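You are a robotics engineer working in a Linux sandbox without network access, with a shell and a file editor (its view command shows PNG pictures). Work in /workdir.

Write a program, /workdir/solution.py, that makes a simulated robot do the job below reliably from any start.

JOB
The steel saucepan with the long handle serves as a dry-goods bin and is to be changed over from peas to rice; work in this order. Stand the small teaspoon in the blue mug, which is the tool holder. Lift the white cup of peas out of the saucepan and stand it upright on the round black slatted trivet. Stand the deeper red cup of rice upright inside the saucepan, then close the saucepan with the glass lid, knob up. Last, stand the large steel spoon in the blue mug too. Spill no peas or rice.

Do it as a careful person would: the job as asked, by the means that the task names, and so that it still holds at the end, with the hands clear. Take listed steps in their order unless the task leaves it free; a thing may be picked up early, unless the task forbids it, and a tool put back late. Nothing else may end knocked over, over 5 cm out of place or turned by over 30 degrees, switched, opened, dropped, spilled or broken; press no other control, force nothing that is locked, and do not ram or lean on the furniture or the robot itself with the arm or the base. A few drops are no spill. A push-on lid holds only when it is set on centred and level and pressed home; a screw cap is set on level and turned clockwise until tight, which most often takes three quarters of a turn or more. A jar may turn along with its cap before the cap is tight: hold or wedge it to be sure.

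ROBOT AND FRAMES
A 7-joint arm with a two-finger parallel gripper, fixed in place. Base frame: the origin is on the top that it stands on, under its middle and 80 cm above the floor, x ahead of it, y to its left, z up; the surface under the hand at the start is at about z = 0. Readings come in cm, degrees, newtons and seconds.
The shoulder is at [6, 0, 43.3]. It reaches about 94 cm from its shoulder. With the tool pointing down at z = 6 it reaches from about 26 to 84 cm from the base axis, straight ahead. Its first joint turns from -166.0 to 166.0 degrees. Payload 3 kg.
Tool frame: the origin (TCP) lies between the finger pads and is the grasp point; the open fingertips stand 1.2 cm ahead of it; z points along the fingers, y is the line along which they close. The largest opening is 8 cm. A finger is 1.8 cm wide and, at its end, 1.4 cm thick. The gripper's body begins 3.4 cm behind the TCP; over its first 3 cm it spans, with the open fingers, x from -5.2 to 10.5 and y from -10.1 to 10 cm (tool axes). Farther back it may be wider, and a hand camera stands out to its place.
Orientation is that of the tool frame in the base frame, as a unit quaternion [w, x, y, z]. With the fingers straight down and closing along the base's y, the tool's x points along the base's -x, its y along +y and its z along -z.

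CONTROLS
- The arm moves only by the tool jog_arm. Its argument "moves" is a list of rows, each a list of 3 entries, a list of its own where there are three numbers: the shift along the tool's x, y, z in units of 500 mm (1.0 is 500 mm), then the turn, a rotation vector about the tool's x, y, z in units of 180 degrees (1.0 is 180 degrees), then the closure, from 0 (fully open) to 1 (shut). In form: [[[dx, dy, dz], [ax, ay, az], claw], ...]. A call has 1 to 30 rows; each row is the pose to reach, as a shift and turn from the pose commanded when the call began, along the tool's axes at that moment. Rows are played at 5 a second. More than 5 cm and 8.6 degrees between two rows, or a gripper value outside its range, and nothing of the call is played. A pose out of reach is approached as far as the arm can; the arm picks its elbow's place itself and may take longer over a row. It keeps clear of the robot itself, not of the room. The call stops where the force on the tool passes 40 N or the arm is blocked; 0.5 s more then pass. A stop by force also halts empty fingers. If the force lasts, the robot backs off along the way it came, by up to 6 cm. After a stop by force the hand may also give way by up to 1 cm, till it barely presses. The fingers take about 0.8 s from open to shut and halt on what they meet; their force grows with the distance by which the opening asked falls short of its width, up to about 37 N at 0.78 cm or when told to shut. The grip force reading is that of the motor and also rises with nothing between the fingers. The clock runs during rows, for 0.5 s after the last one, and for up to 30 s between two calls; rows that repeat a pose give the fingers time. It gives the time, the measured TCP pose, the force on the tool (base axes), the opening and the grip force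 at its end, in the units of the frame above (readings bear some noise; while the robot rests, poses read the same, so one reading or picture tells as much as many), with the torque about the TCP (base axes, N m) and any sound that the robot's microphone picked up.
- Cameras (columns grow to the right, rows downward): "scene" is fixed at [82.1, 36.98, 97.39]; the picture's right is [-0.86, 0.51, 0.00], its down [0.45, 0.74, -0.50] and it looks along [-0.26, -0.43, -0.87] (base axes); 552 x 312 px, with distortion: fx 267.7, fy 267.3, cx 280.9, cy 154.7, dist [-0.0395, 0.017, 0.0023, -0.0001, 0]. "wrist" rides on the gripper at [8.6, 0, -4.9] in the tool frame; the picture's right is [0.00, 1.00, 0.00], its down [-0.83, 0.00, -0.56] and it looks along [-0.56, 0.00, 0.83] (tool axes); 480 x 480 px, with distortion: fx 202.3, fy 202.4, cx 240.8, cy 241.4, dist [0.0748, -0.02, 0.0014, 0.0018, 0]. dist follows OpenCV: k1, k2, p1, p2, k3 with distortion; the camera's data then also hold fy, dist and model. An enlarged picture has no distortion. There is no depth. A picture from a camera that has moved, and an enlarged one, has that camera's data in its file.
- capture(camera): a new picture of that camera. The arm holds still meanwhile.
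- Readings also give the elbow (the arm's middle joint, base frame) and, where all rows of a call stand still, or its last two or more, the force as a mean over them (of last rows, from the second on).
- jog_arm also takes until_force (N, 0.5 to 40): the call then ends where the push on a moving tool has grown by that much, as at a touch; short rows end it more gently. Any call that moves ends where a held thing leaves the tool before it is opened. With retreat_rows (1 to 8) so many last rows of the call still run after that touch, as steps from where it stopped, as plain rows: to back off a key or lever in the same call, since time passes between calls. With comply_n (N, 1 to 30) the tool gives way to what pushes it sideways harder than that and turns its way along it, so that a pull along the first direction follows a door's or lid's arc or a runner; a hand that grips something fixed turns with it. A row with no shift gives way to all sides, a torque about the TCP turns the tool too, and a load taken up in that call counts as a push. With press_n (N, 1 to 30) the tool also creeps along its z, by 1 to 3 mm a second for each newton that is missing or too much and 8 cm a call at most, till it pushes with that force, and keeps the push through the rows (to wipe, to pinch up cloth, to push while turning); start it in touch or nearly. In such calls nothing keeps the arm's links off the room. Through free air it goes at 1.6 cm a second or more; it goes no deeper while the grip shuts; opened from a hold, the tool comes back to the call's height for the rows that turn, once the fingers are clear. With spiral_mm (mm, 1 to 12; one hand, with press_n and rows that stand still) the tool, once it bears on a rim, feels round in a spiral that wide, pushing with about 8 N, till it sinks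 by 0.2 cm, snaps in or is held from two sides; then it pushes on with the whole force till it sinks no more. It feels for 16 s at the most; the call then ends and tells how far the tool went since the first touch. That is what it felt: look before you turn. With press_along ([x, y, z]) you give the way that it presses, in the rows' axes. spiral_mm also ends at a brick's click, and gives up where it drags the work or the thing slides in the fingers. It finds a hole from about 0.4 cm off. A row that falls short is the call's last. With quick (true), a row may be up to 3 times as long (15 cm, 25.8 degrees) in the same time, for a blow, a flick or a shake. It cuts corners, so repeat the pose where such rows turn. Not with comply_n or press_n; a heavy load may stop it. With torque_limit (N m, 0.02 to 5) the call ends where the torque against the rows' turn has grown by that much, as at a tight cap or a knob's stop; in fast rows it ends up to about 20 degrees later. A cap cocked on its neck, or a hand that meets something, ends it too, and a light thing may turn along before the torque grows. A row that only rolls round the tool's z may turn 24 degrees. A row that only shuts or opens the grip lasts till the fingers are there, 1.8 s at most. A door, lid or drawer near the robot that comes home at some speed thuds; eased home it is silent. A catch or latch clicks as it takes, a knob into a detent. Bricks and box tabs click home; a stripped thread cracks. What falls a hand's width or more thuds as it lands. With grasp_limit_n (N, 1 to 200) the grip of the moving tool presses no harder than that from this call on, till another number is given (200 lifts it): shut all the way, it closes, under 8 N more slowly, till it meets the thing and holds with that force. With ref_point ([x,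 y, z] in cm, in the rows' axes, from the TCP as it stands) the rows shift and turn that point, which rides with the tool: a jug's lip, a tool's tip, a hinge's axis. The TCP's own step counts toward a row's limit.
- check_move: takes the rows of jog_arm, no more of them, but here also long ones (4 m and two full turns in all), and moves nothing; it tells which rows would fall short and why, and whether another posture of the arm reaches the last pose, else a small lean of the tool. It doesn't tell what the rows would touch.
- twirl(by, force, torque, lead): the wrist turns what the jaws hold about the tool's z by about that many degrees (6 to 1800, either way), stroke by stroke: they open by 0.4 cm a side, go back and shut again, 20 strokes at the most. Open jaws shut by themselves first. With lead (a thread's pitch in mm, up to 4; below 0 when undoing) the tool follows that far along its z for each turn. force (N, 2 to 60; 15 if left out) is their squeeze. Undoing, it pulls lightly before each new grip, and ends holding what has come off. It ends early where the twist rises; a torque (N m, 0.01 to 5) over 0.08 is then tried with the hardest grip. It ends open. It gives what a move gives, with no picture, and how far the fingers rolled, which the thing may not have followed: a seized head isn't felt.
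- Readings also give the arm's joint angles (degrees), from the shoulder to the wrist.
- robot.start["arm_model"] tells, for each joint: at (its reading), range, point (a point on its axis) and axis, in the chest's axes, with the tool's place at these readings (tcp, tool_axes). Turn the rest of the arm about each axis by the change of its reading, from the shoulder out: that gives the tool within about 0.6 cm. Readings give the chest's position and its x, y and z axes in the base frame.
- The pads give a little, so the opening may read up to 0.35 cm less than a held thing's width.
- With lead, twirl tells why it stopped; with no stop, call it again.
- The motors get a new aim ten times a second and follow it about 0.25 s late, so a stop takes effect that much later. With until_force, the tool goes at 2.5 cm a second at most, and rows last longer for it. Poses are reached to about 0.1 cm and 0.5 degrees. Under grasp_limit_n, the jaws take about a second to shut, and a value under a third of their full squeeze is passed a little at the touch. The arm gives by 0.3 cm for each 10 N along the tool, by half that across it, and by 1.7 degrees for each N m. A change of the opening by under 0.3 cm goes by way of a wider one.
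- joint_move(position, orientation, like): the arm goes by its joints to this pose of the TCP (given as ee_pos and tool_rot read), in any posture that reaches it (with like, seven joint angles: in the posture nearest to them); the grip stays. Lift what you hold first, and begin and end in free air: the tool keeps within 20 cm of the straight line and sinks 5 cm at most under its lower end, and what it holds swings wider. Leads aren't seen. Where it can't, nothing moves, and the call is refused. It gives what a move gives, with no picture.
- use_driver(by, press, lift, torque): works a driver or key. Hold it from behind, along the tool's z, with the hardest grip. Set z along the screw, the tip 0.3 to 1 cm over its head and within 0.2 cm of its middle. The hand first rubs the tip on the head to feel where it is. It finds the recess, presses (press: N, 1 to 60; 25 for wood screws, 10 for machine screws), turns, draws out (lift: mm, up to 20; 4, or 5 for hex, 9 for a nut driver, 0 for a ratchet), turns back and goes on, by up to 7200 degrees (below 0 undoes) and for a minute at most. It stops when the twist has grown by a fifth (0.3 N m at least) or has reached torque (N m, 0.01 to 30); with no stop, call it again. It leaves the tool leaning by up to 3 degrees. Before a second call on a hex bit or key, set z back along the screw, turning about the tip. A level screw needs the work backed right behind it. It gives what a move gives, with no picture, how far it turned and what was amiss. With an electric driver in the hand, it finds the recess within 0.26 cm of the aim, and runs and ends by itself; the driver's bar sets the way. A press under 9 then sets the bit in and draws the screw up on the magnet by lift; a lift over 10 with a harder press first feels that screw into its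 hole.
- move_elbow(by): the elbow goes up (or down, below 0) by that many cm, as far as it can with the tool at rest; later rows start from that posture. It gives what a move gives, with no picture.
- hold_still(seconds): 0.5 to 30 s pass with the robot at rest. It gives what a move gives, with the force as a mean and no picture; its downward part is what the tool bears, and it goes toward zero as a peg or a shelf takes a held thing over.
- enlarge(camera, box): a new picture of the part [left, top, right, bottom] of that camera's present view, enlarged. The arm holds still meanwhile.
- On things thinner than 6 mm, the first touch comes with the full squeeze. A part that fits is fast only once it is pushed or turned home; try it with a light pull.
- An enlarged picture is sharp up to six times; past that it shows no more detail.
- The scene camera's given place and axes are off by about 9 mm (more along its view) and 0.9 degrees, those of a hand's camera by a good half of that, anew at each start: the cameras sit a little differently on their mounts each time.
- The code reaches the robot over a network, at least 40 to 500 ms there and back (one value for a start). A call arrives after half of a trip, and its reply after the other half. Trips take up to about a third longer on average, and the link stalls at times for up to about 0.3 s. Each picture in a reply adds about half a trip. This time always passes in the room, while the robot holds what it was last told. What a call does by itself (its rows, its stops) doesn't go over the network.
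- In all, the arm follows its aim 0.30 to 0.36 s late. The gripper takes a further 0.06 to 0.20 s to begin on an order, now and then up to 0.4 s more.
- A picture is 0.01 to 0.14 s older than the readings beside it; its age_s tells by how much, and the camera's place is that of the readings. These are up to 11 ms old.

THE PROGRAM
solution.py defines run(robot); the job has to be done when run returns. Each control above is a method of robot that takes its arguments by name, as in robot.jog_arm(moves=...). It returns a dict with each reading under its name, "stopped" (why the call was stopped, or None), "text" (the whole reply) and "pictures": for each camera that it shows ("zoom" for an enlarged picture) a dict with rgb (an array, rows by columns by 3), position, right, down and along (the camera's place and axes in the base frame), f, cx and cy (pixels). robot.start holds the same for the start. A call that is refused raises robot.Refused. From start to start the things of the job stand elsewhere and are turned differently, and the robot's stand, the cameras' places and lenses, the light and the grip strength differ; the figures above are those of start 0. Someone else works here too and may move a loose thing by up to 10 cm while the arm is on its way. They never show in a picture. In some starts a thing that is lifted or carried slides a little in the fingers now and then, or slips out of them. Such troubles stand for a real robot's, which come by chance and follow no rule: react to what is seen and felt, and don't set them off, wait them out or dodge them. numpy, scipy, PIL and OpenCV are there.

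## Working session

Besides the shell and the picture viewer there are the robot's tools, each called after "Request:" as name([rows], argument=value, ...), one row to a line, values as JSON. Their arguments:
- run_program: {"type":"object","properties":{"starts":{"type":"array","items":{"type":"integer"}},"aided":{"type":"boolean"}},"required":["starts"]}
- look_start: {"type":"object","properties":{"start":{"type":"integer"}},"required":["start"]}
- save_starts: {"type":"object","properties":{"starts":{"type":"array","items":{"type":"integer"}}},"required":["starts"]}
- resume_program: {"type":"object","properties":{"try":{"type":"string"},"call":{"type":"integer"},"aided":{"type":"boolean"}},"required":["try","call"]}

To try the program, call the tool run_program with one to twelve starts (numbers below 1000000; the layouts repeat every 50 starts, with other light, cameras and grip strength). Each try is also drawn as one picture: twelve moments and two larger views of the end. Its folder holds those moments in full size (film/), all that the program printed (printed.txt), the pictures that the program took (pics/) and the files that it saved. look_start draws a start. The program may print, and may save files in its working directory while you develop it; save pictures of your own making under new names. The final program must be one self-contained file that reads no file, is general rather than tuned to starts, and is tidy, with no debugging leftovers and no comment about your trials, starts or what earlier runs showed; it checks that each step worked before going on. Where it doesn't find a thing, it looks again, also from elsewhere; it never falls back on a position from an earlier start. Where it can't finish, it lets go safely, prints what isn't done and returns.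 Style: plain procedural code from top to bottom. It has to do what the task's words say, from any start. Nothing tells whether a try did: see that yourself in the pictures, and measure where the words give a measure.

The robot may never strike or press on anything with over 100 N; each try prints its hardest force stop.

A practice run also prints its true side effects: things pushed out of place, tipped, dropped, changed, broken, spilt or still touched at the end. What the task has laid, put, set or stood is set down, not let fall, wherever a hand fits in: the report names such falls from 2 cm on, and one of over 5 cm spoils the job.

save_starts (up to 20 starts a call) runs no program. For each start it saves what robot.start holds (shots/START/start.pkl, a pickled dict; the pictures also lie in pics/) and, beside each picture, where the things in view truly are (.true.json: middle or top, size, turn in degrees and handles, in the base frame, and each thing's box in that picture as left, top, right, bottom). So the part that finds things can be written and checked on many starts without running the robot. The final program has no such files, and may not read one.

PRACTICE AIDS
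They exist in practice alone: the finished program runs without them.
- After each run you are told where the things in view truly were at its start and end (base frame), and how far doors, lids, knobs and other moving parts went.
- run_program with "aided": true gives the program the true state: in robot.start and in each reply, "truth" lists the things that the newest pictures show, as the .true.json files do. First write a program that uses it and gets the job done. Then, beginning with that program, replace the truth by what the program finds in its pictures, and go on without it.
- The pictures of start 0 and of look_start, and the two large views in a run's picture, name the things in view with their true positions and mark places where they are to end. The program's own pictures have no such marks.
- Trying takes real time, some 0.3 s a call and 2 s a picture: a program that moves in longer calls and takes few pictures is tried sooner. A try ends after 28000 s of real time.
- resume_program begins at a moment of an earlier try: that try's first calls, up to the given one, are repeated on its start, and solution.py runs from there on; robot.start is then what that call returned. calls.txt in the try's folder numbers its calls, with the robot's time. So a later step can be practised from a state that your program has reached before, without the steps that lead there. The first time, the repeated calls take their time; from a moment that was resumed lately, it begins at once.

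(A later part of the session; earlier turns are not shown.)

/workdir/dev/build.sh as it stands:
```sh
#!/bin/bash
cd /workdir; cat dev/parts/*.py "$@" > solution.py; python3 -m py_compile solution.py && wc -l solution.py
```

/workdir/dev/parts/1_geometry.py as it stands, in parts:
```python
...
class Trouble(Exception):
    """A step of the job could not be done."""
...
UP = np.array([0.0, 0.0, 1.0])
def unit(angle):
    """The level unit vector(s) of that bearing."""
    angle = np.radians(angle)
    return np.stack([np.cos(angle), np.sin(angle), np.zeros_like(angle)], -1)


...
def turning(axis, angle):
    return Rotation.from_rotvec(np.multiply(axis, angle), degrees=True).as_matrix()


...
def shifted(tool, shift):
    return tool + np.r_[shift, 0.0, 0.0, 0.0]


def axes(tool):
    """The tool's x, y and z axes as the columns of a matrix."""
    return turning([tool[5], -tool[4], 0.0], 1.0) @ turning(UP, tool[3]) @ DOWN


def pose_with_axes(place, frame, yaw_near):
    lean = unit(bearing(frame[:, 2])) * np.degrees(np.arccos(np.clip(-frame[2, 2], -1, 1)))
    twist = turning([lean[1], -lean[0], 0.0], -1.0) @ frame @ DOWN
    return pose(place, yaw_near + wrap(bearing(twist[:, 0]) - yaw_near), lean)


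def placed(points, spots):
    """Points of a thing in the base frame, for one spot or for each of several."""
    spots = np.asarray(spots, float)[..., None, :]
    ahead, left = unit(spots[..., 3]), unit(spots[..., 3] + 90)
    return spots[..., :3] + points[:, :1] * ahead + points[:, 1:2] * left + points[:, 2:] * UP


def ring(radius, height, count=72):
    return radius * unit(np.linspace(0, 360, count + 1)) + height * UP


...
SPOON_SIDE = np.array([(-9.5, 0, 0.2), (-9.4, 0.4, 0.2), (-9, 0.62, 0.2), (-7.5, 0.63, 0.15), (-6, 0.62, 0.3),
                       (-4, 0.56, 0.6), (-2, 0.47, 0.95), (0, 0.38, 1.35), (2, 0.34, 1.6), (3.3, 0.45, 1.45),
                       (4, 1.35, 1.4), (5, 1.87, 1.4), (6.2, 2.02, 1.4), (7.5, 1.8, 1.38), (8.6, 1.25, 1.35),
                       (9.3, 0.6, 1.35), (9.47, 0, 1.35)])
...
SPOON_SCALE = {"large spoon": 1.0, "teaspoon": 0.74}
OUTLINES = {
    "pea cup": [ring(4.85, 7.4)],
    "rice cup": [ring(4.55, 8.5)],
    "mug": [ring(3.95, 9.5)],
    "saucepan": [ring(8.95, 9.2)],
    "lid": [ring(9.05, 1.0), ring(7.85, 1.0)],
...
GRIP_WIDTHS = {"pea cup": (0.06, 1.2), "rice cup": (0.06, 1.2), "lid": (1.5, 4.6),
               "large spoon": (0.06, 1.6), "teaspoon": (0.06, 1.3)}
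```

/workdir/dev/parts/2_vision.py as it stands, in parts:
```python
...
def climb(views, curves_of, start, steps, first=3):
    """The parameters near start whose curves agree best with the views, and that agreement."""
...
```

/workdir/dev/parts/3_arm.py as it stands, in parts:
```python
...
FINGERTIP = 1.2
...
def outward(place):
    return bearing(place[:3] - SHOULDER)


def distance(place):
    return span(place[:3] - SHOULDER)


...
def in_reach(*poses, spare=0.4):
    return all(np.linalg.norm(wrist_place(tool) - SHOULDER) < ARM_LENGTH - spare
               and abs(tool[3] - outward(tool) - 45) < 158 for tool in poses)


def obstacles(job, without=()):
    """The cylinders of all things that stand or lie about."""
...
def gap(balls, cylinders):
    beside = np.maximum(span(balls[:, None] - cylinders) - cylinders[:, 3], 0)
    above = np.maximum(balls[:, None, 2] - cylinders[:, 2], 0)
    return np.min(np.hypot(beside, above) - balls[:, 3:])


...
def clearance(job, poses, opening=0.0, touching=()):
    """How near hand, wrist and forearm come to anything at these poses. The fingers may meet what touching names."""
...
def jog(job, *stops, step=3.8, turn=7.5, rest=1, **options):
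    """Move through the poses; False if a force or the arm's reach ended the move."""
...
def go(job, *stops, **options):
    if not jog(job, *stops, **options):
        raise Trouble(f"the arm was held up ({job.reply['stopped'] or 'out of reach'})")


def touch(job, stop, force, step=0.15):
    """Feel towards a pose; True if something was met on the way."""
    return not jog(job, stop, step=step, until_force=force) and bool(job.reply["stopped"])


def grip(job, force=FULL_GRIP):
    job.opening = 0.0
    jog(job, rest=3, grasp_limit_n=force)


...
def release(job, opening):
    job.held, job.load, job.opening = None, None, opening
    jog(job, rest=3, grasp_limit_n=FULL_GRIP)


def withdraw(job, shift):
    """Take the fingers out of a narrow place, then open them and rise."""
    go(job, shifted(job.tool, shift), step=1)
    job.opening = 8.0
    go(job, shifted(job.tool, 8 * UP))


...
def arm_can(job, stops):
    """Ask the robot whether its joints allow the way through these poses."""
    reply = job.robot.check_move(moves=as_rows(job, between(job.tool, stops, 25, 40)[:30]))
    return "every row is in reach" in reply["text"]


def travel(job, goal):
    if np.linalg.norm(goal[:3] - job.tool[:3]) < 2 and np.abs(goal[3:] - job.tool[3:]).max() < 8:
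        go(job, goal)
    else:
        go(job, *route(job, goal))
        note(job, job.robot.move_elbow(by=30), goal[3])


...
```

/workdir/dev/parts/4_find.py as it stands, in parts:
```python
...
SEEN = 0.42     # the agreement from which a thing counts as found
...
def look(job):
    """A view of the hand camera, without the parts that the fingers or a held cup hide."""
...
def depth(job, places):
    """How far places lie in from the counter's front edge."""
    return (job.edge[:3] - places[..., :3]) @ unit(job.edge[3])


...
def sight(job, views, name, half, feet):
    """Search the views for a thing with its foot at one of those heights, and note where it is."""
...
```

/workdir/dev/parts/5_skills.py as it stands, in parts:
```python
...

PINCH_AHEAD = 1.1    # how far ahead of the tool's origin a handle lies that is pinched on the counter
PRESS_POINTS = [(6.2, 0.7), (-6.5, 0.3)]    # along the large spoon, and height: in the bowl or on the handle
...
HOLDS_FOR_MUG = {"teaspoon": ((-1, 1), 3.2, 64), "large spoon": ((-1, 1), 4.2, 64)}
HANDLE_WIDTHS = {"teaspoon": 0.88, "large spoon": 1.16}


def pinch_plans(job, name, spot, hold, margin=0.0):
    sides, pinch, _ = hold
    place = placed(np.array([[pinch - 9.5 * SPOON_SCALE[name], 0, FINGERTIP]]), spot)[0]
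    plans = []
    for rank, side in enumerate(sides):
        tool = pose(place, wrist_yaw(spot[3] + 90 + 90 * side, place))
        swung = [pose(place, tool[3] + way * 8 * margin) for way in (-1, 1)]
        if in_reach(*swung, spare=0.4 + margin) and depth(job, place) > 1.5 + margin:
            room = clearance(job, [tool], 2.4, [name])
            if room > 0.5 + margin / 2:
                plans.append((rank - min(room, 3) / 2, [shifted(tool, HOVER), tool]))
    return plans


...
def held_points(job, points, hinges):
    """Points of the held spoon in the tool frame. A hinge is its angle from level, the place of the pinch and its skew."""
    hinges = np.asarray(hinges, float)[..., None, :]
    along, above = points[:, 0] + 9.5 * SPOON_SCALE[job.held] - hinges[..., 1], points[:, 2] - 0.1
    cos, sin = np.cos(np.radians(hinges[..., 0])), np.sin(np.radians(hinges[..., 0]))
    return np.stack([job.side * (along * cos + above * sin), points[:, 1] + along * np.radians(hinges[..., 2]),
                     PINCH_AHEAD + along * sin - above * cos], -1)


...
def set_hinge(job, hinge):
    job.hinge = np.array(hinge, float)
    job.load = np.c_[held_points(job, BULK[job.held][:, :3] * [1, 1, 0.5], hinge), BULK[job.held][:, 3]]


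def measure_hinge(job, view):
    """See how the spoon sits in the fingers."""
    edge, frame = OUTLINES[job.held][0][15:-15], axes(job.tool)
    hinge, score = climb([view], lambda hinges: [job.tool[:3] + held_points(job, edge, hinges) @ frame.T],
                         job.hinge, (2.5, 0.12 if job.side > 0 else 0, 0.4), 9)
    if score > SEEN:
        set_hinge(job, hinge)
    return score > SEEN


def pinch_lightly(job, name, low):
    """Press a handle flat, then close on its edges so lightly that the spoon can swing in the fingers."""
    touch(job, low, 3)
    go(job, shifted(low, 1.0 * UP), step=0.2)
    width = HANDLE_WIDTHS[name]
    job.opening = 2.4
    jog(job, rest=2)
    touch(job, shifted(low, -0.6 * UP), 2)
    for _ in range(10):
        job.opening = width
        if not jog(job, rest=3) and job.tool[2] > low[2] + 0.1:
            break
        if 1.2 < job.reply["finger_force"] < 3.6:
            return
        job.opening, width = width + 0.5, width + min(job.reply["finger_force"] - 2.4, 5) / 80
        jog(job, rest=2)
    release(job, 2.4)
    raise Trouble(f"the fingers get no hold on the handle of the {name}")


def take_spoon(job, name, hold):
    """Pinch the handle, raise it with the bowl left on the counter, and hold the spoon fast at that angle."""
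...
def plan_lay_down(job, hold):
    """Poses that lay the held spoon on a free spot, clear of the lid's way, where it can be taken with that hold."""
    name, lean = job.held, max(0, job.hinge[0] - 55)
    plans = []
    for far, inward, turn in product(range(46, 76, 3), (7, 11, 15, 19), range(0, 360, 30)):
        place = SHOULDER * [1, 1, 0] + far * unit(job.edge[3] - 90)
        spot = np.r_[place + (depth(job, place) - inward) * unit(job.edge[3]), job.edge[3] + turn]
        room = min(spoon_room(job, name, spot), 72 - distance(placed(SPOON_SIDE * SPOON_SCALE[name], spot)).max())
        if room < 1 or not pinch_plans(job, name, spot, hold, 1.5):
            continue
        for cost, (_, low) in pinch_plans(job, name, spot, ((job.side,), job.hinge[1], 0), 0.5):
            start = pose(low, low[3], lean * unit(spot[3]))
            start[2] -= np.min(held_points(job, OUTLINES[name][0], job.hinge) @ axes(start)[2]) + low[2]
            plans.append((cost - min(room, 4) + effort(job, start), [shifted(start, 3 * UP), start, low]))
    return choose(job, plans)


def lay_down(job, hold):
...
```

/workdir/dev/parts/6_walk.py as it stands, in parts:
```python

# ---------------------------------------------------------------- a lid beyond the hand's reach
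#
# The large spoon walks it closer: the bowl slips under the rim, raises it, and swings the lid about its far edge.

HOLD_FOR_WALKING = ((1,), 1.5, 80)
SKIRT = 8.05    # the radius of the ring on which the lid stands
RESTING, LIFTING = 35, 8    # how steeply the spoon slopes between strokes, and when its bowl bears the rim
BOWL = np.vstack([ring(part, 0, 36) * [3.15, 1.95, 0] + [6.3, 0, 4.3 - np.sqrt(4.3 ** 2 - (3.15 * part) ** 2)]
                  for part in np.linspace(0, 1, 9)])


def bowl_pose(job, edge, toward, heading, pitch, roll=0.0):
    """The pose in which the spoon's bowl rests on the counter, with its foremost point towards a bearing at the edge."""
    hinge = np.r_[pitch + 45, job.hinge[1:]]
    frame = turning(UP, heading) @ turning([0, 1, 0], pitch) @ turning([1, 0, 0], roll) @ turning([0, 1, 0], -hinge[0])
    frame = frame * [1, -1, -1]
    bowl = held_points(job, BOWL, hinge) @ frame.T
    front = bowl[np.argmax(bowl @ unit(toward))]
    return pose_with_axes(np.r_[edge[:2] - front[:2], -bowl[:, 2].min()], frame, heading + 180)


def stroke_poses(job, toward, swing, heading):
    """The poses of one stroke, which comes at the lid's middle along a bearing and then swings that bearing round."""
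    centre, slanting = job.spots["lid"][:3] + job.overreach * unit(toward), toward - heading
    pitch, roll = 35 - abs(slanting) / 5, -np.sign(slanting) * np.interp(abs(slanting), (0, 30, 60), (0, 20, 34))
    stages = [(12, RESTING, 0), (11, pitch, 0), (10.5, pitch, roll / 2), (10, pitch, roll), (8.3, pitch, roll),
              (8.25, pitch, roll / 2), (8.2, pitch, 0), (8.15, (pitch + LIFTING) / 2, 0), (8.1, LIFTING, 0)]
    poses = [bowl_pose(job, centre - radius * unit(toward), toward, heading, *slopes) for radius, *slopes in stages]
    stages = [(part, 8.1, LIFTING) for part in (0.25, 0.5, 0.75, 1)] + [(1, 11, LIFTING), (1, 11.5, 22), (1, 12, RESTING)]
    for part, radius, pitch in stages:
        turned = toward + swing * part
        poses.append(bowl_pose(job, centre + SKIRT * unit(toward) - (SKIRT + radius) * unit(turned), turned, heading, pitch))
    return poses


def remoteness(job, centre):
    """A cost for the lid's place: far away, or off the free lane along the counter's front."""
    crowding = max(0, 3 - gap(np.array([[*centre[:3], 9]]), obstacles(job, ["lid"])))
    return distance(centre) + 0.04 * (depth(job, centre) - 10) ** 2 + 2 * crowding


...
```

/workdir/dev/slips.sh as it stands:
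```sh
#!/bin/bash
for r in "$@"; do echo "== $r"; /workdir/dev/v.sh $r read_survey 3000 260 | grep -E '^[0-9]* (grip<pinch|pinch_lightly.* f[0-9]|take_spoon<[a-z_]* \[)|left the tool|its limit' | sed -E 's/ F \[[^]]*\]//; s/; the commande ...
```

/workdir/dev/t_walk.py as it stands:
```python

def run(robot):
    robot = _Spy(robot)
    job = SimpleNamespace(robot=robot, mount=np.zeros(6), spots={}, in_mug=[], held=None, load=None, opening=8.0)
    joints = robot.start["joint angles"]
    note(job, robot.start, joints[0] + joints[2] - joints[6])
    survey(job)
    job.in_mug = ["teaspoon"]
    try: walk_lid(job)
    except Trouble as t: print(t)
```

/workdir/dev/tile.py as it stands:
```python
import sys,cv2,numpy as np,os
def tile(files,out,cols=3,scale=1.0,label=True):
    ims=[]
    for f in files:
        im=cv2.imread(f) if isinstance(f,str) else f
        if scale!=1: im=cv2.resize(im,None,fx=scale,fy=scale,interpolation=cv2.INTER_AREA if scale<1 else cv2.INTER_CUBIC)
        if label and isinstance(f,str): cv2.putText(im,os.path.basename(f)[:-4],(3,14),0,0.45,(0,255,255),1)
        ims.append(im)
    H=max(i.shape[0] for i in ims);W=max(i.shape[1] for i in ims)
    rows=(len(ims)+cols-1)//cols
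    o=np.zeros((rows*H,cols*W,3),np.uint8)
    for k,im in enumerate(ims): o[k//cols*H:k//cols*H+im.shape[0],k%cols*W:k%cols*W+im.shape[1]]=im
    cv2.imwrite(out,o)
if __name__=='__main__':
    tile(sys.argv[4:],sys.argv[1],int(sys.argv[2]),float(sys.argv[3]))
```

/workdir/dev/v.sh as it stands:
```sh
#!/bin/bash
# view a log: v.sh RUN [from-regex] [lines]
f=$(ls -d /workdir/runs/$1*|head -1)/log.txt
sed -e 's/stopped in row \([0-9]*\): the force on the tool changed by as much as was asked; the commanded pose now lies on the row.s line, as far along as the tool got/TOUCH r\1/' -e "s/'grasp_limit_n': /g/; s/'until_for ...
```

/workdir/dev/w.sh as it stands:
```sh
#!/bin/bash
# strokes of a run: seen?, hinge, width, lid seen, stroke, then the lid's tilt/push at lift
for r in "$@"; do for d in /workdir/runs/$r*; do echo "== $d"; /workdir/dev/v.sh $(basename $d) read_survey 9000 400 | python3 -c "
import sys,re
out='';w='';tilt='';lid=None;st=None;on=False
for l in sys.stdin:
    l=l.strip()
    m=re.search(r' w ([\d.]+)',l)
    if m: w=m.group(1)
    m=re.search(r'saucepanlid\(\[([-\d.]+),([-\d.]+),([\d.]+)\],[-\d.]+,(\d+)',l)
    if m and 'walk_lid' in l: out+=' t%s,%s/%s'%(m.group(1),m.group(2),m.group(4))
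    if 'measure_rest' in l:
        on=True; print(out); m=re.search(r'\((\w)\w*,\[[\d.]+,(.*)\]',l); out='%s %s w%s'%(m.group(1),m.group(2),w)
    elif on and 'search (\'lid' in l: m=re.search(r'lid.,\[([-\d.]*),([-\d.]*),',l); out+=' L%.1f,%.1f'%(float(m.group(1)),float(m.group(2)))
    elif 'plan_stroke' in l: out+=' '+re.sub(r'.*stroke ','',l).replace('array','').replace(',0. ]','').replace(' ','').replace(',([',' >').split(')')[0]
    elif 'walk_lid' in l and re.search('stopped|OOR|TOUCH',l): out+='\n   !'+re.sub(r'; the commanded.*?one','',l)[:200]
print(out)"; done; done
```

Request:
run_program(starts=[14], aided=true)

```text
start 14: the program crashed; ended at 15 s after 8 calls; force stops 0; side effects: none; picture: runs/042_start14/film.png
truly, at the start (base frame, cm): teaspoon middle [82.1, 0.0, 0.7], turned -79.0 degrees; mug middle [92.3, -25.1, 4.8], turned -92.0 degrees; cup of peas middle [77.0, -19.0, 4.3], turned 180.0 degrees; trivet middle [40.1, 2.4, 0.9], turned -8.0 degrees; cup of rice middle [59.5, -21.8, 4.3], turned 30.0 degrees; saucepan middle [77.0, -27.4, 4.9], turned -90.0 degrees; saucepan lid middle [114.0, 3.3, 2.9], turned 135.0 degrees; spoon middle [69.3, 4.2, 0.9], turned -125.0 degrees; skimmer middle [26.3, -38.5, 24.2], turned 149.0 degrees; quail egg middle [32.8, -46.3, 20.3], turned -171.0 degrees; aluminium pot middle [35.0, -41.5, 18.4], turned 180.0 degrees; quail egg middle [32.1, -44.4, 18.3], turned 93.0 degrees; quail egg middle [34.6, -44.6, 19.0], turned -111.0 degrees; quail egg middle [34.4, -41.9, 17.7], turned 29.0 degrees; quail egg middle [37.2, -40.8, 18.1], turned -32.0 degrees; quail egg middle [36.8, -45.9, 20.0], turned 25.0 degrees
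truly, at the end (base frame, cm): teaspoon middle [82.1, 0.0, 0.7], turned -79.0 degrees; mug middle [92.3, -25.1, 4.8], turned -92.0 degrees; cup of peas middle [77.0, -19.0, 4.3], turned 180.0 degrees; trivet middle [40.1, 2.4, 0.9], turned -8.0 degrees; cup of rice middle [59.5, -21.8, 4.3], turned 30.0 degrees; saucepan middle [77.0, -27.4, 4.9], turned -90.0 degrees; saucepan lid middle [114.0, 3.3, 2.9], turned 135.0 degrees; spoon middle [69.3, 4.2, 0.9], turned -125.0 degrees; lid middle [-25.0, -16.0, 13.1], turned 170.0 degrees; single cream carton middle [-25.0, -16.0, 6.7], turned 170.0 degrees; green casserole middle [-45.0, -26.5, 6.6], turned -168.0 degrees; wooden spatula middle [-25.0, -36.0, 0.6], turned -92.0 degrees; burner cap middle [-1.8, -41.5, 10.8], turned 180.0 degrees; pan support middle [-2.8, -42.2, 11.0], turned -144.0 degrees; right burner knob middle [-1.8, -18.9, 5.1], turned to 0.0 degrees (shut 0.0, open 160.0); dial middle [-45.0, -53.0, 4.8], turned to 0.0 degrees (shut 0.0, open 355.0)
truly, parts that move: right burner knob turns from 0 (shut) to 160 (open) degrees: 0 at the start, 0 to 0 on the way, 0 at the end; dial turns from 0 (shut) to 355 (open) degrees: 0 at the start, 0 to 0 on the way, 0 at the end
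Traceback (most recent call last):
  File "solution.py", line 1211, in run
    L(r["text"][:0], [(t["name"], t["centre"], t.get("size"), t["yaw"]) for t in r["truth"]])
                                                              ~^^^^^^^
KeyError: 'yaw'
```

```bash
cd /workdir && grep "^ \[" runs/042*/log.txt | cut -c1-900; python3 dev/tile.py dev/a.png 3 1 $(ls runs/042*/pics/*wrist.png | tail -3)
```

```text
 [('teaspoon', [82.1, 0.0, 0.7], [14.0, 2.9, 1.4], -79.0), ('mug', [92.3, -25.1, 4.8], [11.6, 7.8, 9.5], -92.0), ('cup of peas', [77.0, -19.0, 4.3], [9.6, 9.4, 7.5], 180.0), ('trivet', [40.1, 2.4, 0.9], [18.0, 18.0, 1.8], -8.0), ('cup of rice', [59.5, -21.8, 4.3], [9.0, 8.8, 8.5], 30.0), ('saucepan', [77.0, -27.4, 4.9], [34.4, 17.8, 9.7], -90.0), ('saucepan lid', [114.0, 3.3, 2.9], [18.0, 18.0, 5.8], 135.0), ('spoon', [69.3, 4.2, 0.9], [18.9, 3.9, 1.8], -125.0), ('lid', [-25.0, -16.0, 13.1], [2.7, 2.7, 1.1], 170.0), ('single cream carton', [-25.0, -16.0, 6.7], [5.7, 5.7, 13.3], 170.0), ('green casserole', [-45.0, -26.5, 6.6], [31.6, 23.0, 13.1], -168.0)]
```

View /workdir/dev/a.png

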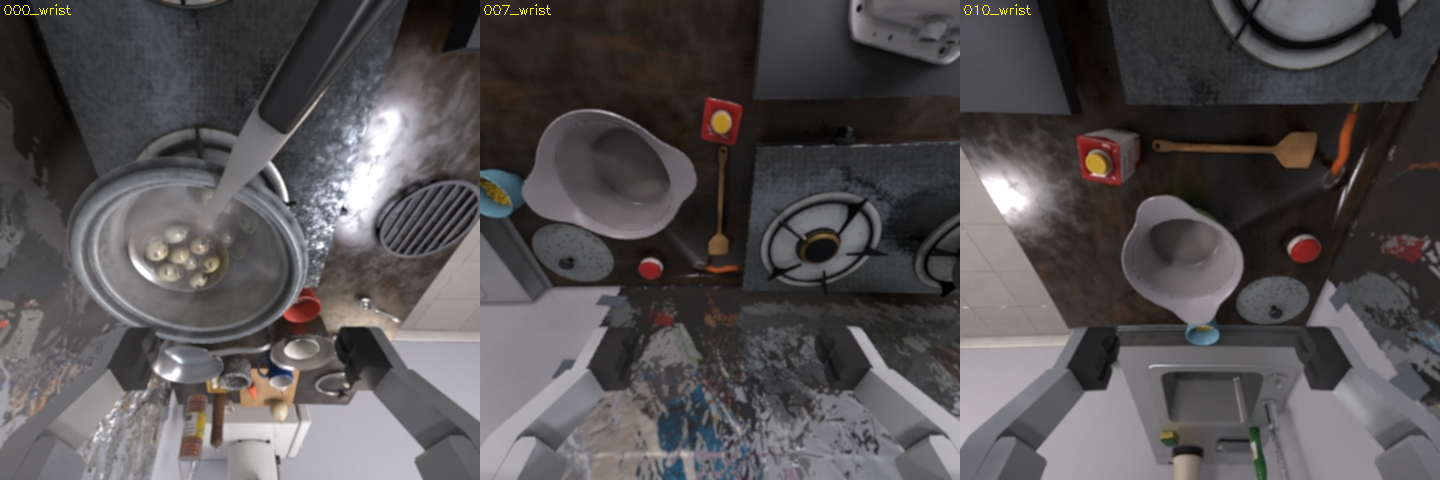

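```bash
cd /workdir && for s in 14 19; do dev/v.sh 041_start$s measure_resting 400 260 | grep -E "walk_lid|plan_stroke" | sed -E 's/walk_lid<<module> //; s/grip<walk_lid //; s/F \[[^]]*\] //; s/saucepanlid\(.*\) spoon/spoon/; s/^[0-9]+ //; s/\[[-0-9.]+,[-0-9.]+,([0-9.]+)\] w/z\1 w/; s/spoon\(\[[-0-9.]+,[-0-9.]+,/(/; s/ \* plan_stroke (\([^a]*)array.*/\n\1)/' | tr '\n' '|' | sed 's/||/\n/g' | tail -7 | cut -c1-330; echo; done
```

```text
(40,-30,-20,)|z11.98 w 1.16 (6.9],-19.0,35)|z7.45 w 1.16 (4.0],-20.0,37)|z2.93 w 1.15 (1.7],-20.0,9)|z3.15 w 1.15 (1.9],-20.0,9)|z2.94 w 1.15 (1.7],-20.0,9)|{g1} z2.93 w 1.26 f5.3 |z10.17 w 1.26 f4.3 (5.2],-19.0,34)|{g200} z10.16 w 1.16 
(40,-30,-20,)|z12.14 w 1.16 (7.2],-19.0,34)|z7.29 w 1.16 (3.9],-20.0,37)|z3.09 w 1.14 (1.8],-20.0,11)|z3.11 w 1.14 (1.9],-20.0,11)|z2.98 w 1.14 (1.8],-20.0,10)|{g1} z2.99 w 1.25 f4.3 |z10.11 w 1.26 f4.3 (5.2],-19.0,35)|{g200} z10.1 w 1.17 
(30,-20,-20,)|z12.1 w 1.17 (7.2],-19.0,34)|z7.66 w 1.17 (4.0],-20.0,29)|z3.15 w 1.13 (1.9],-21.0,13)|z2.84 w 1.12 (1.8],-20.0,13)|{g1} z2.86 w 1.2 f4.7 |z10.07 w 1.19 f2.8 (5.2],-19.0,40)|{g200} z10.12 w 0.12 (4.8],-23.0,92)
(-40,20,-10,)|z12.07 w 0.12 (6.5],-13.0,92)|z8.6 w 0.11 (4.1],-7.0,93)|z2.91 w 0.11 (1.6],-7.0,91)|z3.04 w 0.11 (1.6],-9.0,93)|{g1} z3.03 w 0.19 f4.2 |z10.15 w 0.19 f4.5 (4.8],-9.0,92)|{g200} z10.14 w 0.12 
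(30,-30,-10,)|z12.31 w 0.12 (7.1],-10.0,92)|z7.98 w 0.12 (3.8],-8.0,80)|z2.87 w 0.12 (1.6],-11.0,89)|z2.92 w 0.12 (1.6],-12.0,90)|z3.02 w 0.12 (1.6],-12.0,90)|{g1} z3.05 w 0.19 f4.6 |z10.24 w 0.2 f4.0 (4.8],-10.0,88)|{g200} z10.21 w 0.1 (4.8],-10.0,86)
(30,-30,-10,)|z12.19 w 0.13 (6.6],-10.0,89)|z8.06 w 0.13 (3.8],-11.0,81)|z2.91 w 0.09 (1.6],-12.0,89)|z3.05 w 0.12 (1.6],-13.0,91)|z2.93 w 0.12 (1.6],-12.0,90)|{g1} z3.02 w 0.21 f5.3 |z10.06 w 0.18 f4.2 (4.7],-10.0,87)|{g200} z10.05 w 0.08 (4.8],-10.0,85)
(30,-30,-10,)|z11.88 w 0.02 stopped in row 4: the held thing left the tool; the commanded pose is now the measured one (0.9],-4.0,14)|

(30,-30,-30,)|z12.2 w 1.17 (6.6],-32.0,39)|z7.39 w 1.17 (4.1],-32.0,38)|z3.1 w 1.17 (1.9],-32.0,9)|z2.93 w 1.17 tea(0.7],-1.0,13) spoon([79.5,6.0,1.9],-32.0,9)|z3.02 w 1.17 (2.0],-32.0,8)|{g1} z3.02 w 1.25 f3.2 (1.8],-32.0,9)|z10.13 w 1.25 f3.2 (5.3],-31.0,35)|{g200} z10.13 w 1.17 
(30,-30,-30,)|z12.26 w 1.17 (7.4],-31.0,34)|z7.25 w 1.17 (4.0],-32.0,37)|z3.14 w 1.17 (1.9],-33.0,10)|z2.88 w 1.17 (1.9],-32.0,10)|z2.88 w 1.17 (1.8],-32.0,10)|{g1} z2.89 w 1.23 f3.6 |z10.23 w 1.23 f3.7 (5.4],-31.0,35)|{g200} z10.22 w 1.19 
(30,-30,-30,)|z12.03 w 1.19 (7.2],-31.0,35)|z7.55 w 1.19 (4.2],-33.0,38)|z2.92 w 1.15 (1.9],-33.0,11)|z3.09 w 1.15 (2.0],-32.0,12)|z3.01 w 1.15 (2.0],-32.0,12)|{g1} z2.99 w 1.26 f3.9 |z10.15 w 1.27 f3.0 (5.3],-31.0,35)|{g200} z10.14 w 1.17 
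(30,-30,-30,)|z12.01 w 1.17 (7.2],-31.0,36)|z7.61 w 1.17 (4.3],-33.0,37)|z2.87 w 1.15 (1.9],-33.0,13)|z3.03 w 1.15 (1.9],-33.0,14)|z2.98 w 1.15 (1.9],-33.0,14)|{g1} z2.97 w 1.23 f3.3 |z10.09 w 1.21 f2.7 (5.3],-31.0,39)|{g200} z10.09 w 1.11 
(30,-30,-30,)|z12.16 w 0.18 f23.5 (6.2],-36.0,89)|z7.54 w 0.19 f23.8 (4.6],-32.0,60)|z2.82 w 0.19 f23.7 (2.0],-36.0,90)|z3.19 w 0.19 f23.8 (2.2],-34.0,92)|z3.07 w 0.19 f24.1 (2.2],-35.0,92)|{g1} z3.07 w 0.25 f3.1 |z9.86 w 0.25 f2.8 (5.1],-35.0,90)|{g200} z9.85 w 0.18 
(30,-30,-30,)|z12.32 w 0.18 (7.6],-36.0,90)|z7.36 w 0.19 (4.7],-32.0,59)|z3.0 w 0.19 (2.1],-35.0,91)|z2.9 w 0.19 (2.1],-35.0,92)|z3.04 w 0.19 (2.1],-35.0,92)|{g1} z3.03 w 0.23 f3.0 |z10.18 w 0.23 f3.2 (5.3],-35.0,90)|{g200} z10.17 w 0.2 
(30,-30,-30,)|z12.33 w 0.2 (7.5],-36.0,90)|z6.94 w 0.0 f24.7 stopped in row 12: the held thing left the tool; the commanded pose is now the measured one (0.9],-46.0,14)|
```

```bash
cd /workdir
cp dev/parts/6_walk.py dev/old_walk_bowl.py; cp -r dev/parts dev/parts_041
python3 - <<'E'
import sys; sys.path.insert(0,'dev'); from ed import *
sub(G,'"large spoon": (0.06, 1.6), "teaspoon": (0.06, 1.3)','"large spoon": (0.06, 4.3), "teaspoon": (0.06, 1.3)')
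sub(S,'PINCH_AHEAD = 1.1    # how far ahead of the tool\'s origin a handle lies that is pinched on the counter','PINCH_AHEAD = 0.8    # how far ahead of the tool\'s origin the fingers have a spoon')
sub(S,'''HANDLE_WIDTHS = {"teaspoon": 0.88, "large spoon": 1.16}

''','''

def section(name, pinch):
    """The width of a lying spoon, and the height of its edges, that far from the handle's end."""
    length, half, top = SPOON_SIDE.T * SPOON_SCALE[name]
    return 1.95 * np.interp(pinch, length - length[0], half), np.interp(pinch, length - length[0], top) - 0.1

''')
sub(S,'''    place = placed(np.array([[pinch - 9.5 * SPOON_SCALE[name], 0, FINGERTIP]]), spot)[0]
''','''    width, height = section(name, pinch)
    place = placed(np.array([[pinch - 9.5 * SPOON_SCALE[name], 0, max(FINGERTIP, height + PINCH_AHEAD)]]), spot)[0]
''')
sub(S,'clearance(job, [tool], 2.4, [name])','clearance(job, [tool], width + 1.2, [name])')
sub(S,'''    along, above = points[:, 0] + 9.5 * SPOON_SCALE[job.held] - hinges[..., 1], points[:, 2] - 0.1
''','''    along = points[:, 0] + 9.5 * SPOON_SCALE[job.held] - hinges[..., 1]
    above = points[:, 2] - section(job.held, hinges[..., 1])[1]
''')
fn(S,'pinch_lightly','''def pinch_lightly(job, name, low, width):
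    """Press a spoon flat, then close on its edges so lightly that it can swing in the fingers."""
    touch(job, low, 3)
    go(job, shifted(low, 1.0 * UP), step=0.2)
    job.opening = width + 1.2
    jog(job, rest=2)
    touch(job, shifted(low, -0.6 * (low[2] <= FINGERTIP) * UP), 2)
    for _ in range(10):
        job.opening = width
        if not jog(job, rest=3) and job.tool[2] > low[2] + 0.1:
            break
        if 1.2 < job.reply["finger_force"] < 3.6:
            return
        job.opening, width = width + 0.5, width + min(job.reply["finger_force"] - 2.4, 5) / 80
        jog(job, rest=2)
    release(job, width + 1.2)
    raise Trouble(f"the fingers get no hold on the {name}")
''')
sub(S,'pinch_lightly(job, name, low)\n    job.held','pinch_lightly(job, name, low, section(name, hold[1])[0])\n    job.held')
sub(S,'''    edge, frame = OUTLINES[job.held][0][15:-15], axes(job.tool)
''','''    outline, frame = OUTLINES[job.held][0], axes(job.tool)
    edge = outline[15:-15] if job.hinge[0] > 0 else np.vstack([outline[-22:-1], outline[:22]])
''')
sub(S,'(2.5, 0.12 if job.side > 0 else 0, 0.4)','(2.5, 0.12 if job.side * job.hinge[0] > 0 else 0, 0.4)')
sub(S,'name, lean = job.held, max(0, job.hinge[0] - 55)','name, lean = job.held, job.hinge[0] - np.clip(job.hinge[0], -55, 55)')
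sub(S,'    release(job, 2.4)\n    withdraw(job, 3 * UP)','    release(job, section(name, job.hinge[1])[0] + 1.2)\n    withdraw(job, 3 * UP)')
open(W,'w').write('''

# ---------------------------------------------------------------- a lid beyond the hand's reach
#
# The large spoon, held by its bowl, walks it closer: the handle's end slips under the rim, twists to raise it, and
# swings the lid about its far edge.

HOLD_FOR_WALKING = ((-1,), 15.7, -68)
SKIRT = 8.05    # the radius of the ring on which the lid stands
HANDLE_END = ring(0.6, 0, 24) + [-8.9, 0, 0]


def wedge_pose(job, edge, toward, heading, pitch, twist=0.0):
    """The pose in which the handle's end rests on the counter, with its foremost point towards a bearing at the edge."""
    hinge = np.r_[-pitch - 44, job.hinge[1:]]
    frame = turning(UP, heading) @ turning([0, 1, 0], pitch) @ turning([1, 0, 0], twist) @ turning([0, 1, 0], hinge[0])
    frame = frame * [1, -1, -1]
    end = held_points(job, HANDLE_END, hinge) @ frame.T
    front = end[np.argmax(end @ unit(toward))]
    return pose_with_axes(np.r_[edge[:2] - front[:2], -end[:, 2].min()], frame, heading + 180)


def stroke_poses(job, toward, swing, heading):
    """The poses of one stroke, which comes at the lid's middle along a bearing and then swings that bearing round."""
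    far_edge = job.spots["lid"][:3] + (SKIRT + job.overreach) * unit(toward)
    twist = TWIST if toward + swing / 2 > heading else -TWIST
    stages = [(0, 11, 20, 0), (0, 10, 17, 0), (0, 8.1, 17, 0), (0, 8.1, 17, twist / 2),
              *[(part, 8.1, 17, twist) for part in (0, 0.25, 0.5, 0.75, 1)], (1, 8.1, 17, twist / 2), (1, 8.1, 17, 0),
              (1, 11, 17, 0), (1, 12, 22, 0)]
    return [wedge_pose(job, far_edge - (SKIRT + radius) * unit(toward + swing * part), toward + swing * part, heading, *slopes)
            for part, radius, *slopes in stages]


TWIST = 34


def remoteness(job, centre):
    """A cost for the lid's place: far away, or off the free lane along the counter's front."""
    crowding = max(0, 3 - gap(np.array([[*centre[:3], 9]]), obstacles(job, ["lid"])))
    return distance(centre) + 0.04 * (depth(job, centre) - 10) ** 2 + 2 * crowding


def plan_stroke(job):
    """The poses of the most useful stroke that the arm can make."""
    centre, ahead = job.spots["lid"][:3], outward(job.spots["lid"])
    strokes = []
    for toward, swing in product(ahead + np.arange(-90, 91, 10), (-40, -30, -20, 20, 30, 40)):
        after = centre + SKIRT * (unit(toward) - unit(toward + swing))
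        contacts = centre + SKIRT * unit(toward) - 18 * unit(toward + np.array([0, swing]))
        if depth(job, contacts).min() > 1.5 and depth(job, contacts).max() < 25 and 5 < depth(job, after) < 18:
            gain = remoteness(job, centre) - remoteness(job, after)
            for heading in ahead + np.arange(-40, 41, 10):
                slanting = max(abs(toward - heading), abs(toward + swing - heading))
                if slanting < 51:
                    strokes.append((max(0, slanting - 30) / 50 + abs(heading - ahead) / 200 - gain, toward, swing, heading))
    for _, toward, swing, heading in sorted(strokes):
        poses = stroke_poses(job, toward, swing, heading)
        if in_reach(*poses, spare=0.1) and clearance(job, poses, 4) > 0.5 and arm_can(job, poses[::2]):
            job.stroke = (round(toward - ahead), swing, round(heading - ahead), (centre + SKIRT * (unit(toward) - unit(toward + swing))).round(1))
            return poses
    return None


def measure_resting_spoon(job, view):
    """See where the fingers have the bowl, while the handle's end rests on the counter."""
    outline, frame, angles = OUTLINES[job.held][0], axes(job.tool), np.arange(-85, -45, 0.25)
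    edge = np.vstack([outline[-19:-1], outline[:19]])

    def hinges(trials):
        pinches = np.linspace(13, 18, 11)
        lows = [(held_points(job, HANDLE_END, np.c_[angles, 0 * angles + pinch, 0 * angles]) @ frame[2]).min(1) for pinch in pinches]
        resting = angles[abs(np.array(lows) + job.tool[2]).argmin(1)]
        return np.c_[np.interp(trials[:, 0], pinches, resting), trials]

    best, score = climb([view], lambda trials: [job.tool[:3] + held_points(job, edge, hinges(trials)) @ frame.T],
                        job.hinge[1:], (0.15, 0.5), 7)
    if score > SEEN:
        set_hinge(job, hinges(best[None])[0])
    return score > SEEN


def walk_lid(job):
    if job.held and job.hinge[0] > 0:
        lay_down(job, HOLD_FOR_WALKING)
    if not job.held:
        take_spoon(job, "large spoon", HOLD_FOR_WALKING)
    heading = outward(job.spots["lid"]) - 10
    rest = wedge_pose(job, job.spots["lid"][:3] - 14 * unit(heading), heading, heading, 22)
    travel(job, shifted(rest, 5 * UP))
    go(job, rest, step=1)
    job.overreach = 0.1
    for _ in range(40):
        grip(job, 1)
        go(job, rest, step=0.8, rest=2)
        grip(job)
        view = look(job)
        measure_resting_spoon(job, view)
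        if not sight(job, [view], "lid", 12, (0,)):
            raise Trouble("the lid is not in sight of the spoon")
        if distance(job.spots["lid"]) < 91:
            return
        poses = plan_stroke(job)
        if poses is None:
            raise Trouble("the lid is beyond the reach of the spoon")
        *poses, rest = poses
        go(job, shifted(job.tool, 1 * UP), shifted(poses[0], 1.5 * UP), step=2, turn=6)
        go(job, *poses[:5], step=0.7, turn=5)
        go(job, *poses[5:], step=0.7, turn=6)
''')
E
dev/build.sh dev/log.py dev/t_walk.py && python3 -c "import solution"; sed -i 's/\\\[\[\\d.\]+,(.\*)/\\[[-\\d.]+,(.*)/' dev/w.sh; grep -n "measure_rest" dev/w.sh | cut -c1-200; grep -n "on=True" dev/w.sh
```

```text
1213 solution.py
12:    if 'measure_rest' in l:
13:        on=True; print(out); m=re.search(r'\((\w)\w*,\[[-\d.]+,(.*)\]',l); out='%s %s w%s'%(m.group(1),m.group(2),w)
```

Request:
run_program(starts=[14,19], aided=true)

```text
start 14: the program ran to its end; ended at 257 s after 115 calls; force stops 0; side effects: dessert spoon is still touched; picture: runs/043_start14/film.png
truly, at the start (base frame, cm): teaspoon middle [82.1, 0.0, 0.7], turned -79.0 degrees; mug middle [92.3, -25.1, 4.8], turned -92.0 degrees; cup of peas middle [77.0, -19.0, 4.3], turned 180.0 degrees; trivet middle [40.1, 2.4, 0.9], turned -8.0 degrees; cup of rice middle [59.5, -21.8, 4.3], turned 30.0 degrees; saucepan middle [77.0, -27.4, 4.9], turned -90.0 degrees; saucepan lid middle [114.0, 3.3, 2.9], turned 135.0 degrees; spoon middle [69.3, 4.2, 0.9], turned -125.0 degrees; skimmer middle [26.3, -38.5, 24.2], turned 149.0 degrees; quail egg middle [32.8, -46.3, 20.3], turned -171.0 degrees; aluminium pot middle [35.0, -41.5, 18.4], turned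 180.0 degrees; quail egg middle [32.1, -44.4, 18.3], turned 93.0 degrees; quail egg middle [34.6, -44.6, 19.0], turned -111.0 degrees; quail egg middle [34.4, -41.9, 17.7], turned 29.0 degrees; quail egg middle [37.2, -40.8, 18.1], turned -32.0 degrees; quail egg middle [36.8, -45.9, 20.0], turned 25.0 degrees
truly, at the end (base frame, cm): teaspoon middle [82.1, 0.0, 0.7], turned -79.0 degrees; mug middle [92.3, -25.1, 4.8], turned -92.0 degrees; cup of peas middle [76.8, -19.1, 4.3], turned -180.0 degrees; trivet middle [40.1, 2.4, 0.9], turned -8.0 degrees; cup of rice middle [59.5, -21.8, 4.3], turned 30.0 degrees; saucepan middle [76.9, -27.5, 4.9], turned -90.0 degrees; saucepan lid middle [116.0, 3.1, 2.9], turned 135.0 degrees; spoon middle [95.5, 1.2, 4.4], turned 174.0 degrees; garlic bulb middle [108.0, -21.0, 4.4], turned -160.0 degrees; wooden board middle [118.0, -25.0, 0.9], turned -178.0 degrees; mortar middle [95.0, -38.0, 4.3], turned 180.0 degrees; carrot middle [118.0, -31.0, 3.4], turned -172.0 degrees; onion middle [128.0, -20.1, 5.7], turned 180.0 degrees
truly, parts that move: left burner knob turns from 0 (shut) to 160 (open) degrees: 0 at the start, 0 to 0 on the way, 0 at the end; right pot cupboard door turns from 0 (shut) to 108 (open) degrees: 0 at the start, 0 to 0 on the way, 0 at the end
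the lid is beyond the reach of the spoon

start 19: the program ran to its end; ended at 134 s after 56 calls; force stops 0; side effects: dessert spoon is still touched; saucepan is still touched; picture: runs/043_start19/film.png
truly, at the start (base frame, cm): teaspoon middle [79.7, -3.5, 0.7], turned -10.0 degrees; mug middle [85.2, -21.4, 4.8], turned 94.0 degrees; cup of peas middle [67.0, -19.0, 4.3], turned 180.0 degrees; trivet middle [31.4, 2.0, 0.9], turned -83.0 degrees; cup of rice middle [51.2, -19.7, 4.3], turned 7.0 degrees; saucepan middle [67.0, -27.3, 4.9], turned -90.0 degrees; saucepan lid middle [108.8, 4.0, 2.9], turned 136.0 degrees; spoon middle [65.2, 4.8, 0.9], turned 105.0 degrees
truly, at the end (base frame, cm): teaspoon middle [79.7, -3.5, 0.7], turned -10.0 degrees; mug middle [85.2, -21.4, 4.8], turned 94.0 degrees; cup of peas middle [67.0, -19.0, 4.3], turned 180.0 degrees; trivet middle [31.4, 2.0, 0.9], turned -83.0 degrees; cup of rice middle [51.2, -19.7, 4.3], turned 7.0 degrees; saucepan middle [67.0, -27.4, 4.9], turned -90.0 degrees; saucepan lid middle [107.8, 1.2, 3.1], turned 161.0 degrees; spoon middle [92.8, -3.4, 3.9], turned 173.0 degrees; garlic bulb middle [98.0, -21.0, 4.4], turned -160.0 degrees; wooden board middle [108.0, -25.0, 0.9], turned -178.0 degrees; carrot middle [108.0, -31.0, 3.4], turned -172.0 degrees; mortar middle [85.0, -38.0, 4.3], turned 180.0 degrees; onion middle [118.0, -20.0, 5.7], turned -180.0 degrees; peeled quail egg middle [98.8, -43.3, 1.7], turned 0.0 degrees; peeled quail egg middle [103.2, -43.3, 1.7], turned -162.0 degrees; yellow dish middle [101.0, -45.0, 1.5], turned 180.0 degrees
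truly, parts that move: left burner knob turns from 0 (shut) to 160 (open) degrees: 0 at the start, 0 to 0 on the way, 0 at the end; right pot cupboard door turns from 0 (shut) to 108 (open) degrees: 0 at the start, 0 to 0 on the way, 0 at the end; left pot cupboard door turns from 0 (shut) to 108 (open) degrees: 0 at the start, 0 to 0 on the way, 0 at the end
the arm was held up (stopped in row 19: the arm was blocked (hand on something outside); the commanded pose is now the measured one)
```

```bash
cd /workdir; dev/w.sh 043
```

```text
== /workdir/runs/043_start14

T 15.61,0.19 w3.87 L113.9,3.3 (-20,20,-10 >113.5,0.5,0.] t114.2,0.7/0
T 15.53,0.32 w3.86 L114.1,0.8 (0,-20,0 >114.6,3.5,0.] t115.3,3.4/0
T 15.59,0.5 w3.88 L115.1,3.5 (20,-20,0 >114.6,6.2,0.] t115.3,5.9/0
T 15.59,0.38 w3.85 L115.2,5.9 (-10,20,-10 >115.4,3.1,0.] t116.0,3.1/0
T 15.57,0.38 w3.88 L115.9,3.1 None2.9s
== /workdir/runs/043_start19

T 15.78,0.42 w3.88 L108.7,4.0 (-50,30,-20 >106.5,0.5,0.] t109.0,3.9/1 t107.3,0.6/0
T 15.77,0.74 w3.89 L107.1,0.6 (40,-30,-10 >105.3,4.4,0.] t107.8,1.2/1
   !56 walk_lid<<module> [86.28,-3.05,6.87] F [-1.2,-0.2,-0.2] w 3.89 stopped in row 19: the arm was blocked (hand on something outside) saucepanlid([107.8,1.2,3.1],161.0,1) spoon([92.8,-3.4,3.9],173.0,34
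```

```bash
cd /workdir && dev/v.sh 043_start14 "take_spoon" 75 220 | grep -v -E "check \[|move_elbow" | sed -E 's/walk_lid<<module> //; s/<[a-z_]*//; s/F \[[^]]*\] //' | cut -c1-170 | head -52; grep -n "saucepan(" runs/043_start14/log.txt | cut -c1-250 | tail -3
```

```text
25 take_spoon {g200} [72.25,8.46,11.24] w 0.13 
26 lower {u5} [72.36,8.51,2.46] w 0.13 
 * search ('large spoon',[69.22,4.19,0.0,235.07],0.44) 2.2s
28 touch {u3} [72.25,8.51,1.95] w 0.13 TOUCH r6 spoon([69.3,4.2,0.9],-125.0,2)
29 pinch_lightly [72.24,8.62,2.13] w 0.13 spoon([69.3,4.2,0.9],-125.0,0)
30 pinch_lightly [72.23,8.63,2.11] w 2.41 
31 touch {u2} [72.35,8.68,1.24] w 2.41 TOUCH r9 
32 pinch_lightly [72.35,8.68,1.24] w 1.22 
33 pinch_lightly [72.35,8.68,1.24] w 1.69 
34 pinch_lightly [72.35,8.68,1.24] w 1.16 f2.0 
35 take_spoon [72.27,8.48,14.04] w 1.16 f2.2 spoon([70.6,6.1,8.0],-125.0,59)
36 grip {g200} [72.27,8.48,14.04] w 1.03 
 * measure_hinge (False,[64.0,4.2,0.0]) 0.3s
38 take_spoon [72.3,8.6,15.96] w 1.03 spoon([70.6,6.2,9.9],-125.0,59)
 * plan_lay_down [[69.3,6.7,12.3,-0.0,-9.0,0.0],[69.3,6.7,1.2,-0.0,0.0,0.0]] 2.1s
40 travel [69.34,6.59,15.63] w 1.03 spoon([65.5,6.6,10.0],180.0,50)
42 lay_down [69.41,6.63,12.16] w 1.03 spoon([65.4,6.6,6.8],180.0,47)
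43 grip {g1} [69.38,6.65,12.14] w 1.14 f4.7 
44 lay_down {u10} [69.18,6.72,1.57] w 1.13 f3.5 spoon([63.8,6.7,1.0],-180.0,3)
45 release {g200} [69.18,6.71,1.57] w 2.33 
46 withdraw [69.14,6.66,4.47] w 2.33 
47 withdraw [69.17,6.8,12.43] w 8.01 
 * search ('large spoon',[63.85,6.79,0.0,180.2],0.71) 2.1s
 * plan_pinch [[57.7,6.8,2.1,180.2,0.0,0.0]] 0.8s
 * plan_pinch [[57.7,6.8,2.1,180.2,0.0,0.0]] 0.7s
51 travel [60.38,6.78,12.62] w 8.01 
52 travel [57.67,6.75,12.0] w 8.01 
 * search ('large spoon',[63.75,6.71,0.0,180.0],0.71) 1.8s
 * plan_pinch [[57.6,6.7,2.1,180.0,0.0,0.0]] 0.7s
56 travel [57.59,6.6,12.07] w 8.01 
57 take_spoon {g200} [57.51,6.67,12.17] w 0.12 
58 lower {u5} [57.42,6.72,3.44] w 0.12 
 * search ('large spoon',[63.68,6.71,0.0,180.0],0.46) 3.1s
60 touch {u3} [57.66,6.75,2.25] w 0.11 TOUCH r10 
61 pinch_lightly [57.58,6.8,3.17] w 0.14 
62 pinch_lightly [57.58,6.8,3.17] w 5.16 
63 touch {u2} [57.49,6.6,2.03] w 5.16 
64 pinch_lightly [57.49,6.6,2.03] w 3.95 
65 pinch_lightly [57.49,6.6,2.03] w 4.46 
66 pinch_lightly [57.49,6.6,2.03] w 3.94 
67 pinch_lightly [57.49,6.6,2.03] w 4.46 
68 pinch_lightly [57.49,6.6,2.02] w 3.9 f2.9 
69 take_spoon [57.58,6.57,17.09] w 3.9 f3.3 spoon([60.6,6.6,10.8],-179.0,59)
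70 grip {g200} [57.58,6.57,17.07] w 3.85 
 * measure_hinge (False,[-68.0,15.7,0.0]) 0.1s
72 take_spoon [57.56,6.47,19.09] w 3.85 spoon([60.6,6.5,12.8],-179.0,59)
73 travel [85.69,7.44,12.41] w 3.85 spoon([92.2,6.5,9.9],172.0,16)
75 [85.84,7.39,7.71] w 3.85 spoon([92.3,6.5,5.3],172.0,15)
76 grip {g1} [85.84,7.39,7.8] w 3.95 f4.4 spoon([92.0,6.5,4.5],172.0,24)
77 [85.78,7.45,7.58] w 3.95 f4.1 spoon([91.9,6.5,4.3],172.0,23)
78 grip {g200} [85.77,7.44,7.55] w 3.87 
 * measure_resting_spoon (True,[-65.84,15.61,0.19]) 0.0s
1:1 survey<<module>  [27.72, -36.01, 42.81] F [-0.4, -0.5, -0.1] w 7.99      teaspoon([82.1,0.0,0.7],-79.0,0) mug([92.3,-25.1,4.8],-92.0,0) cupofpeas([77.0,-19.0,4.3],180.0,0) trivet([40.1,2.4,0.9],-8.0,0) cupofrice([59.5,-21.8,4.3],30.0,0) saucepan(
```

```bash
cd /workdir && ls runs/043_start19/film | tail -5; tail -3 runs/043_start19/calls.txt | cut -c1-300
```

```text
07_98s.png
08_104s.png
09_120s.png
10_127s.png
11_134s.png
54 126.7 s check_move
55 129.2 s jog_arm
56 133.5 s jog_arm
```

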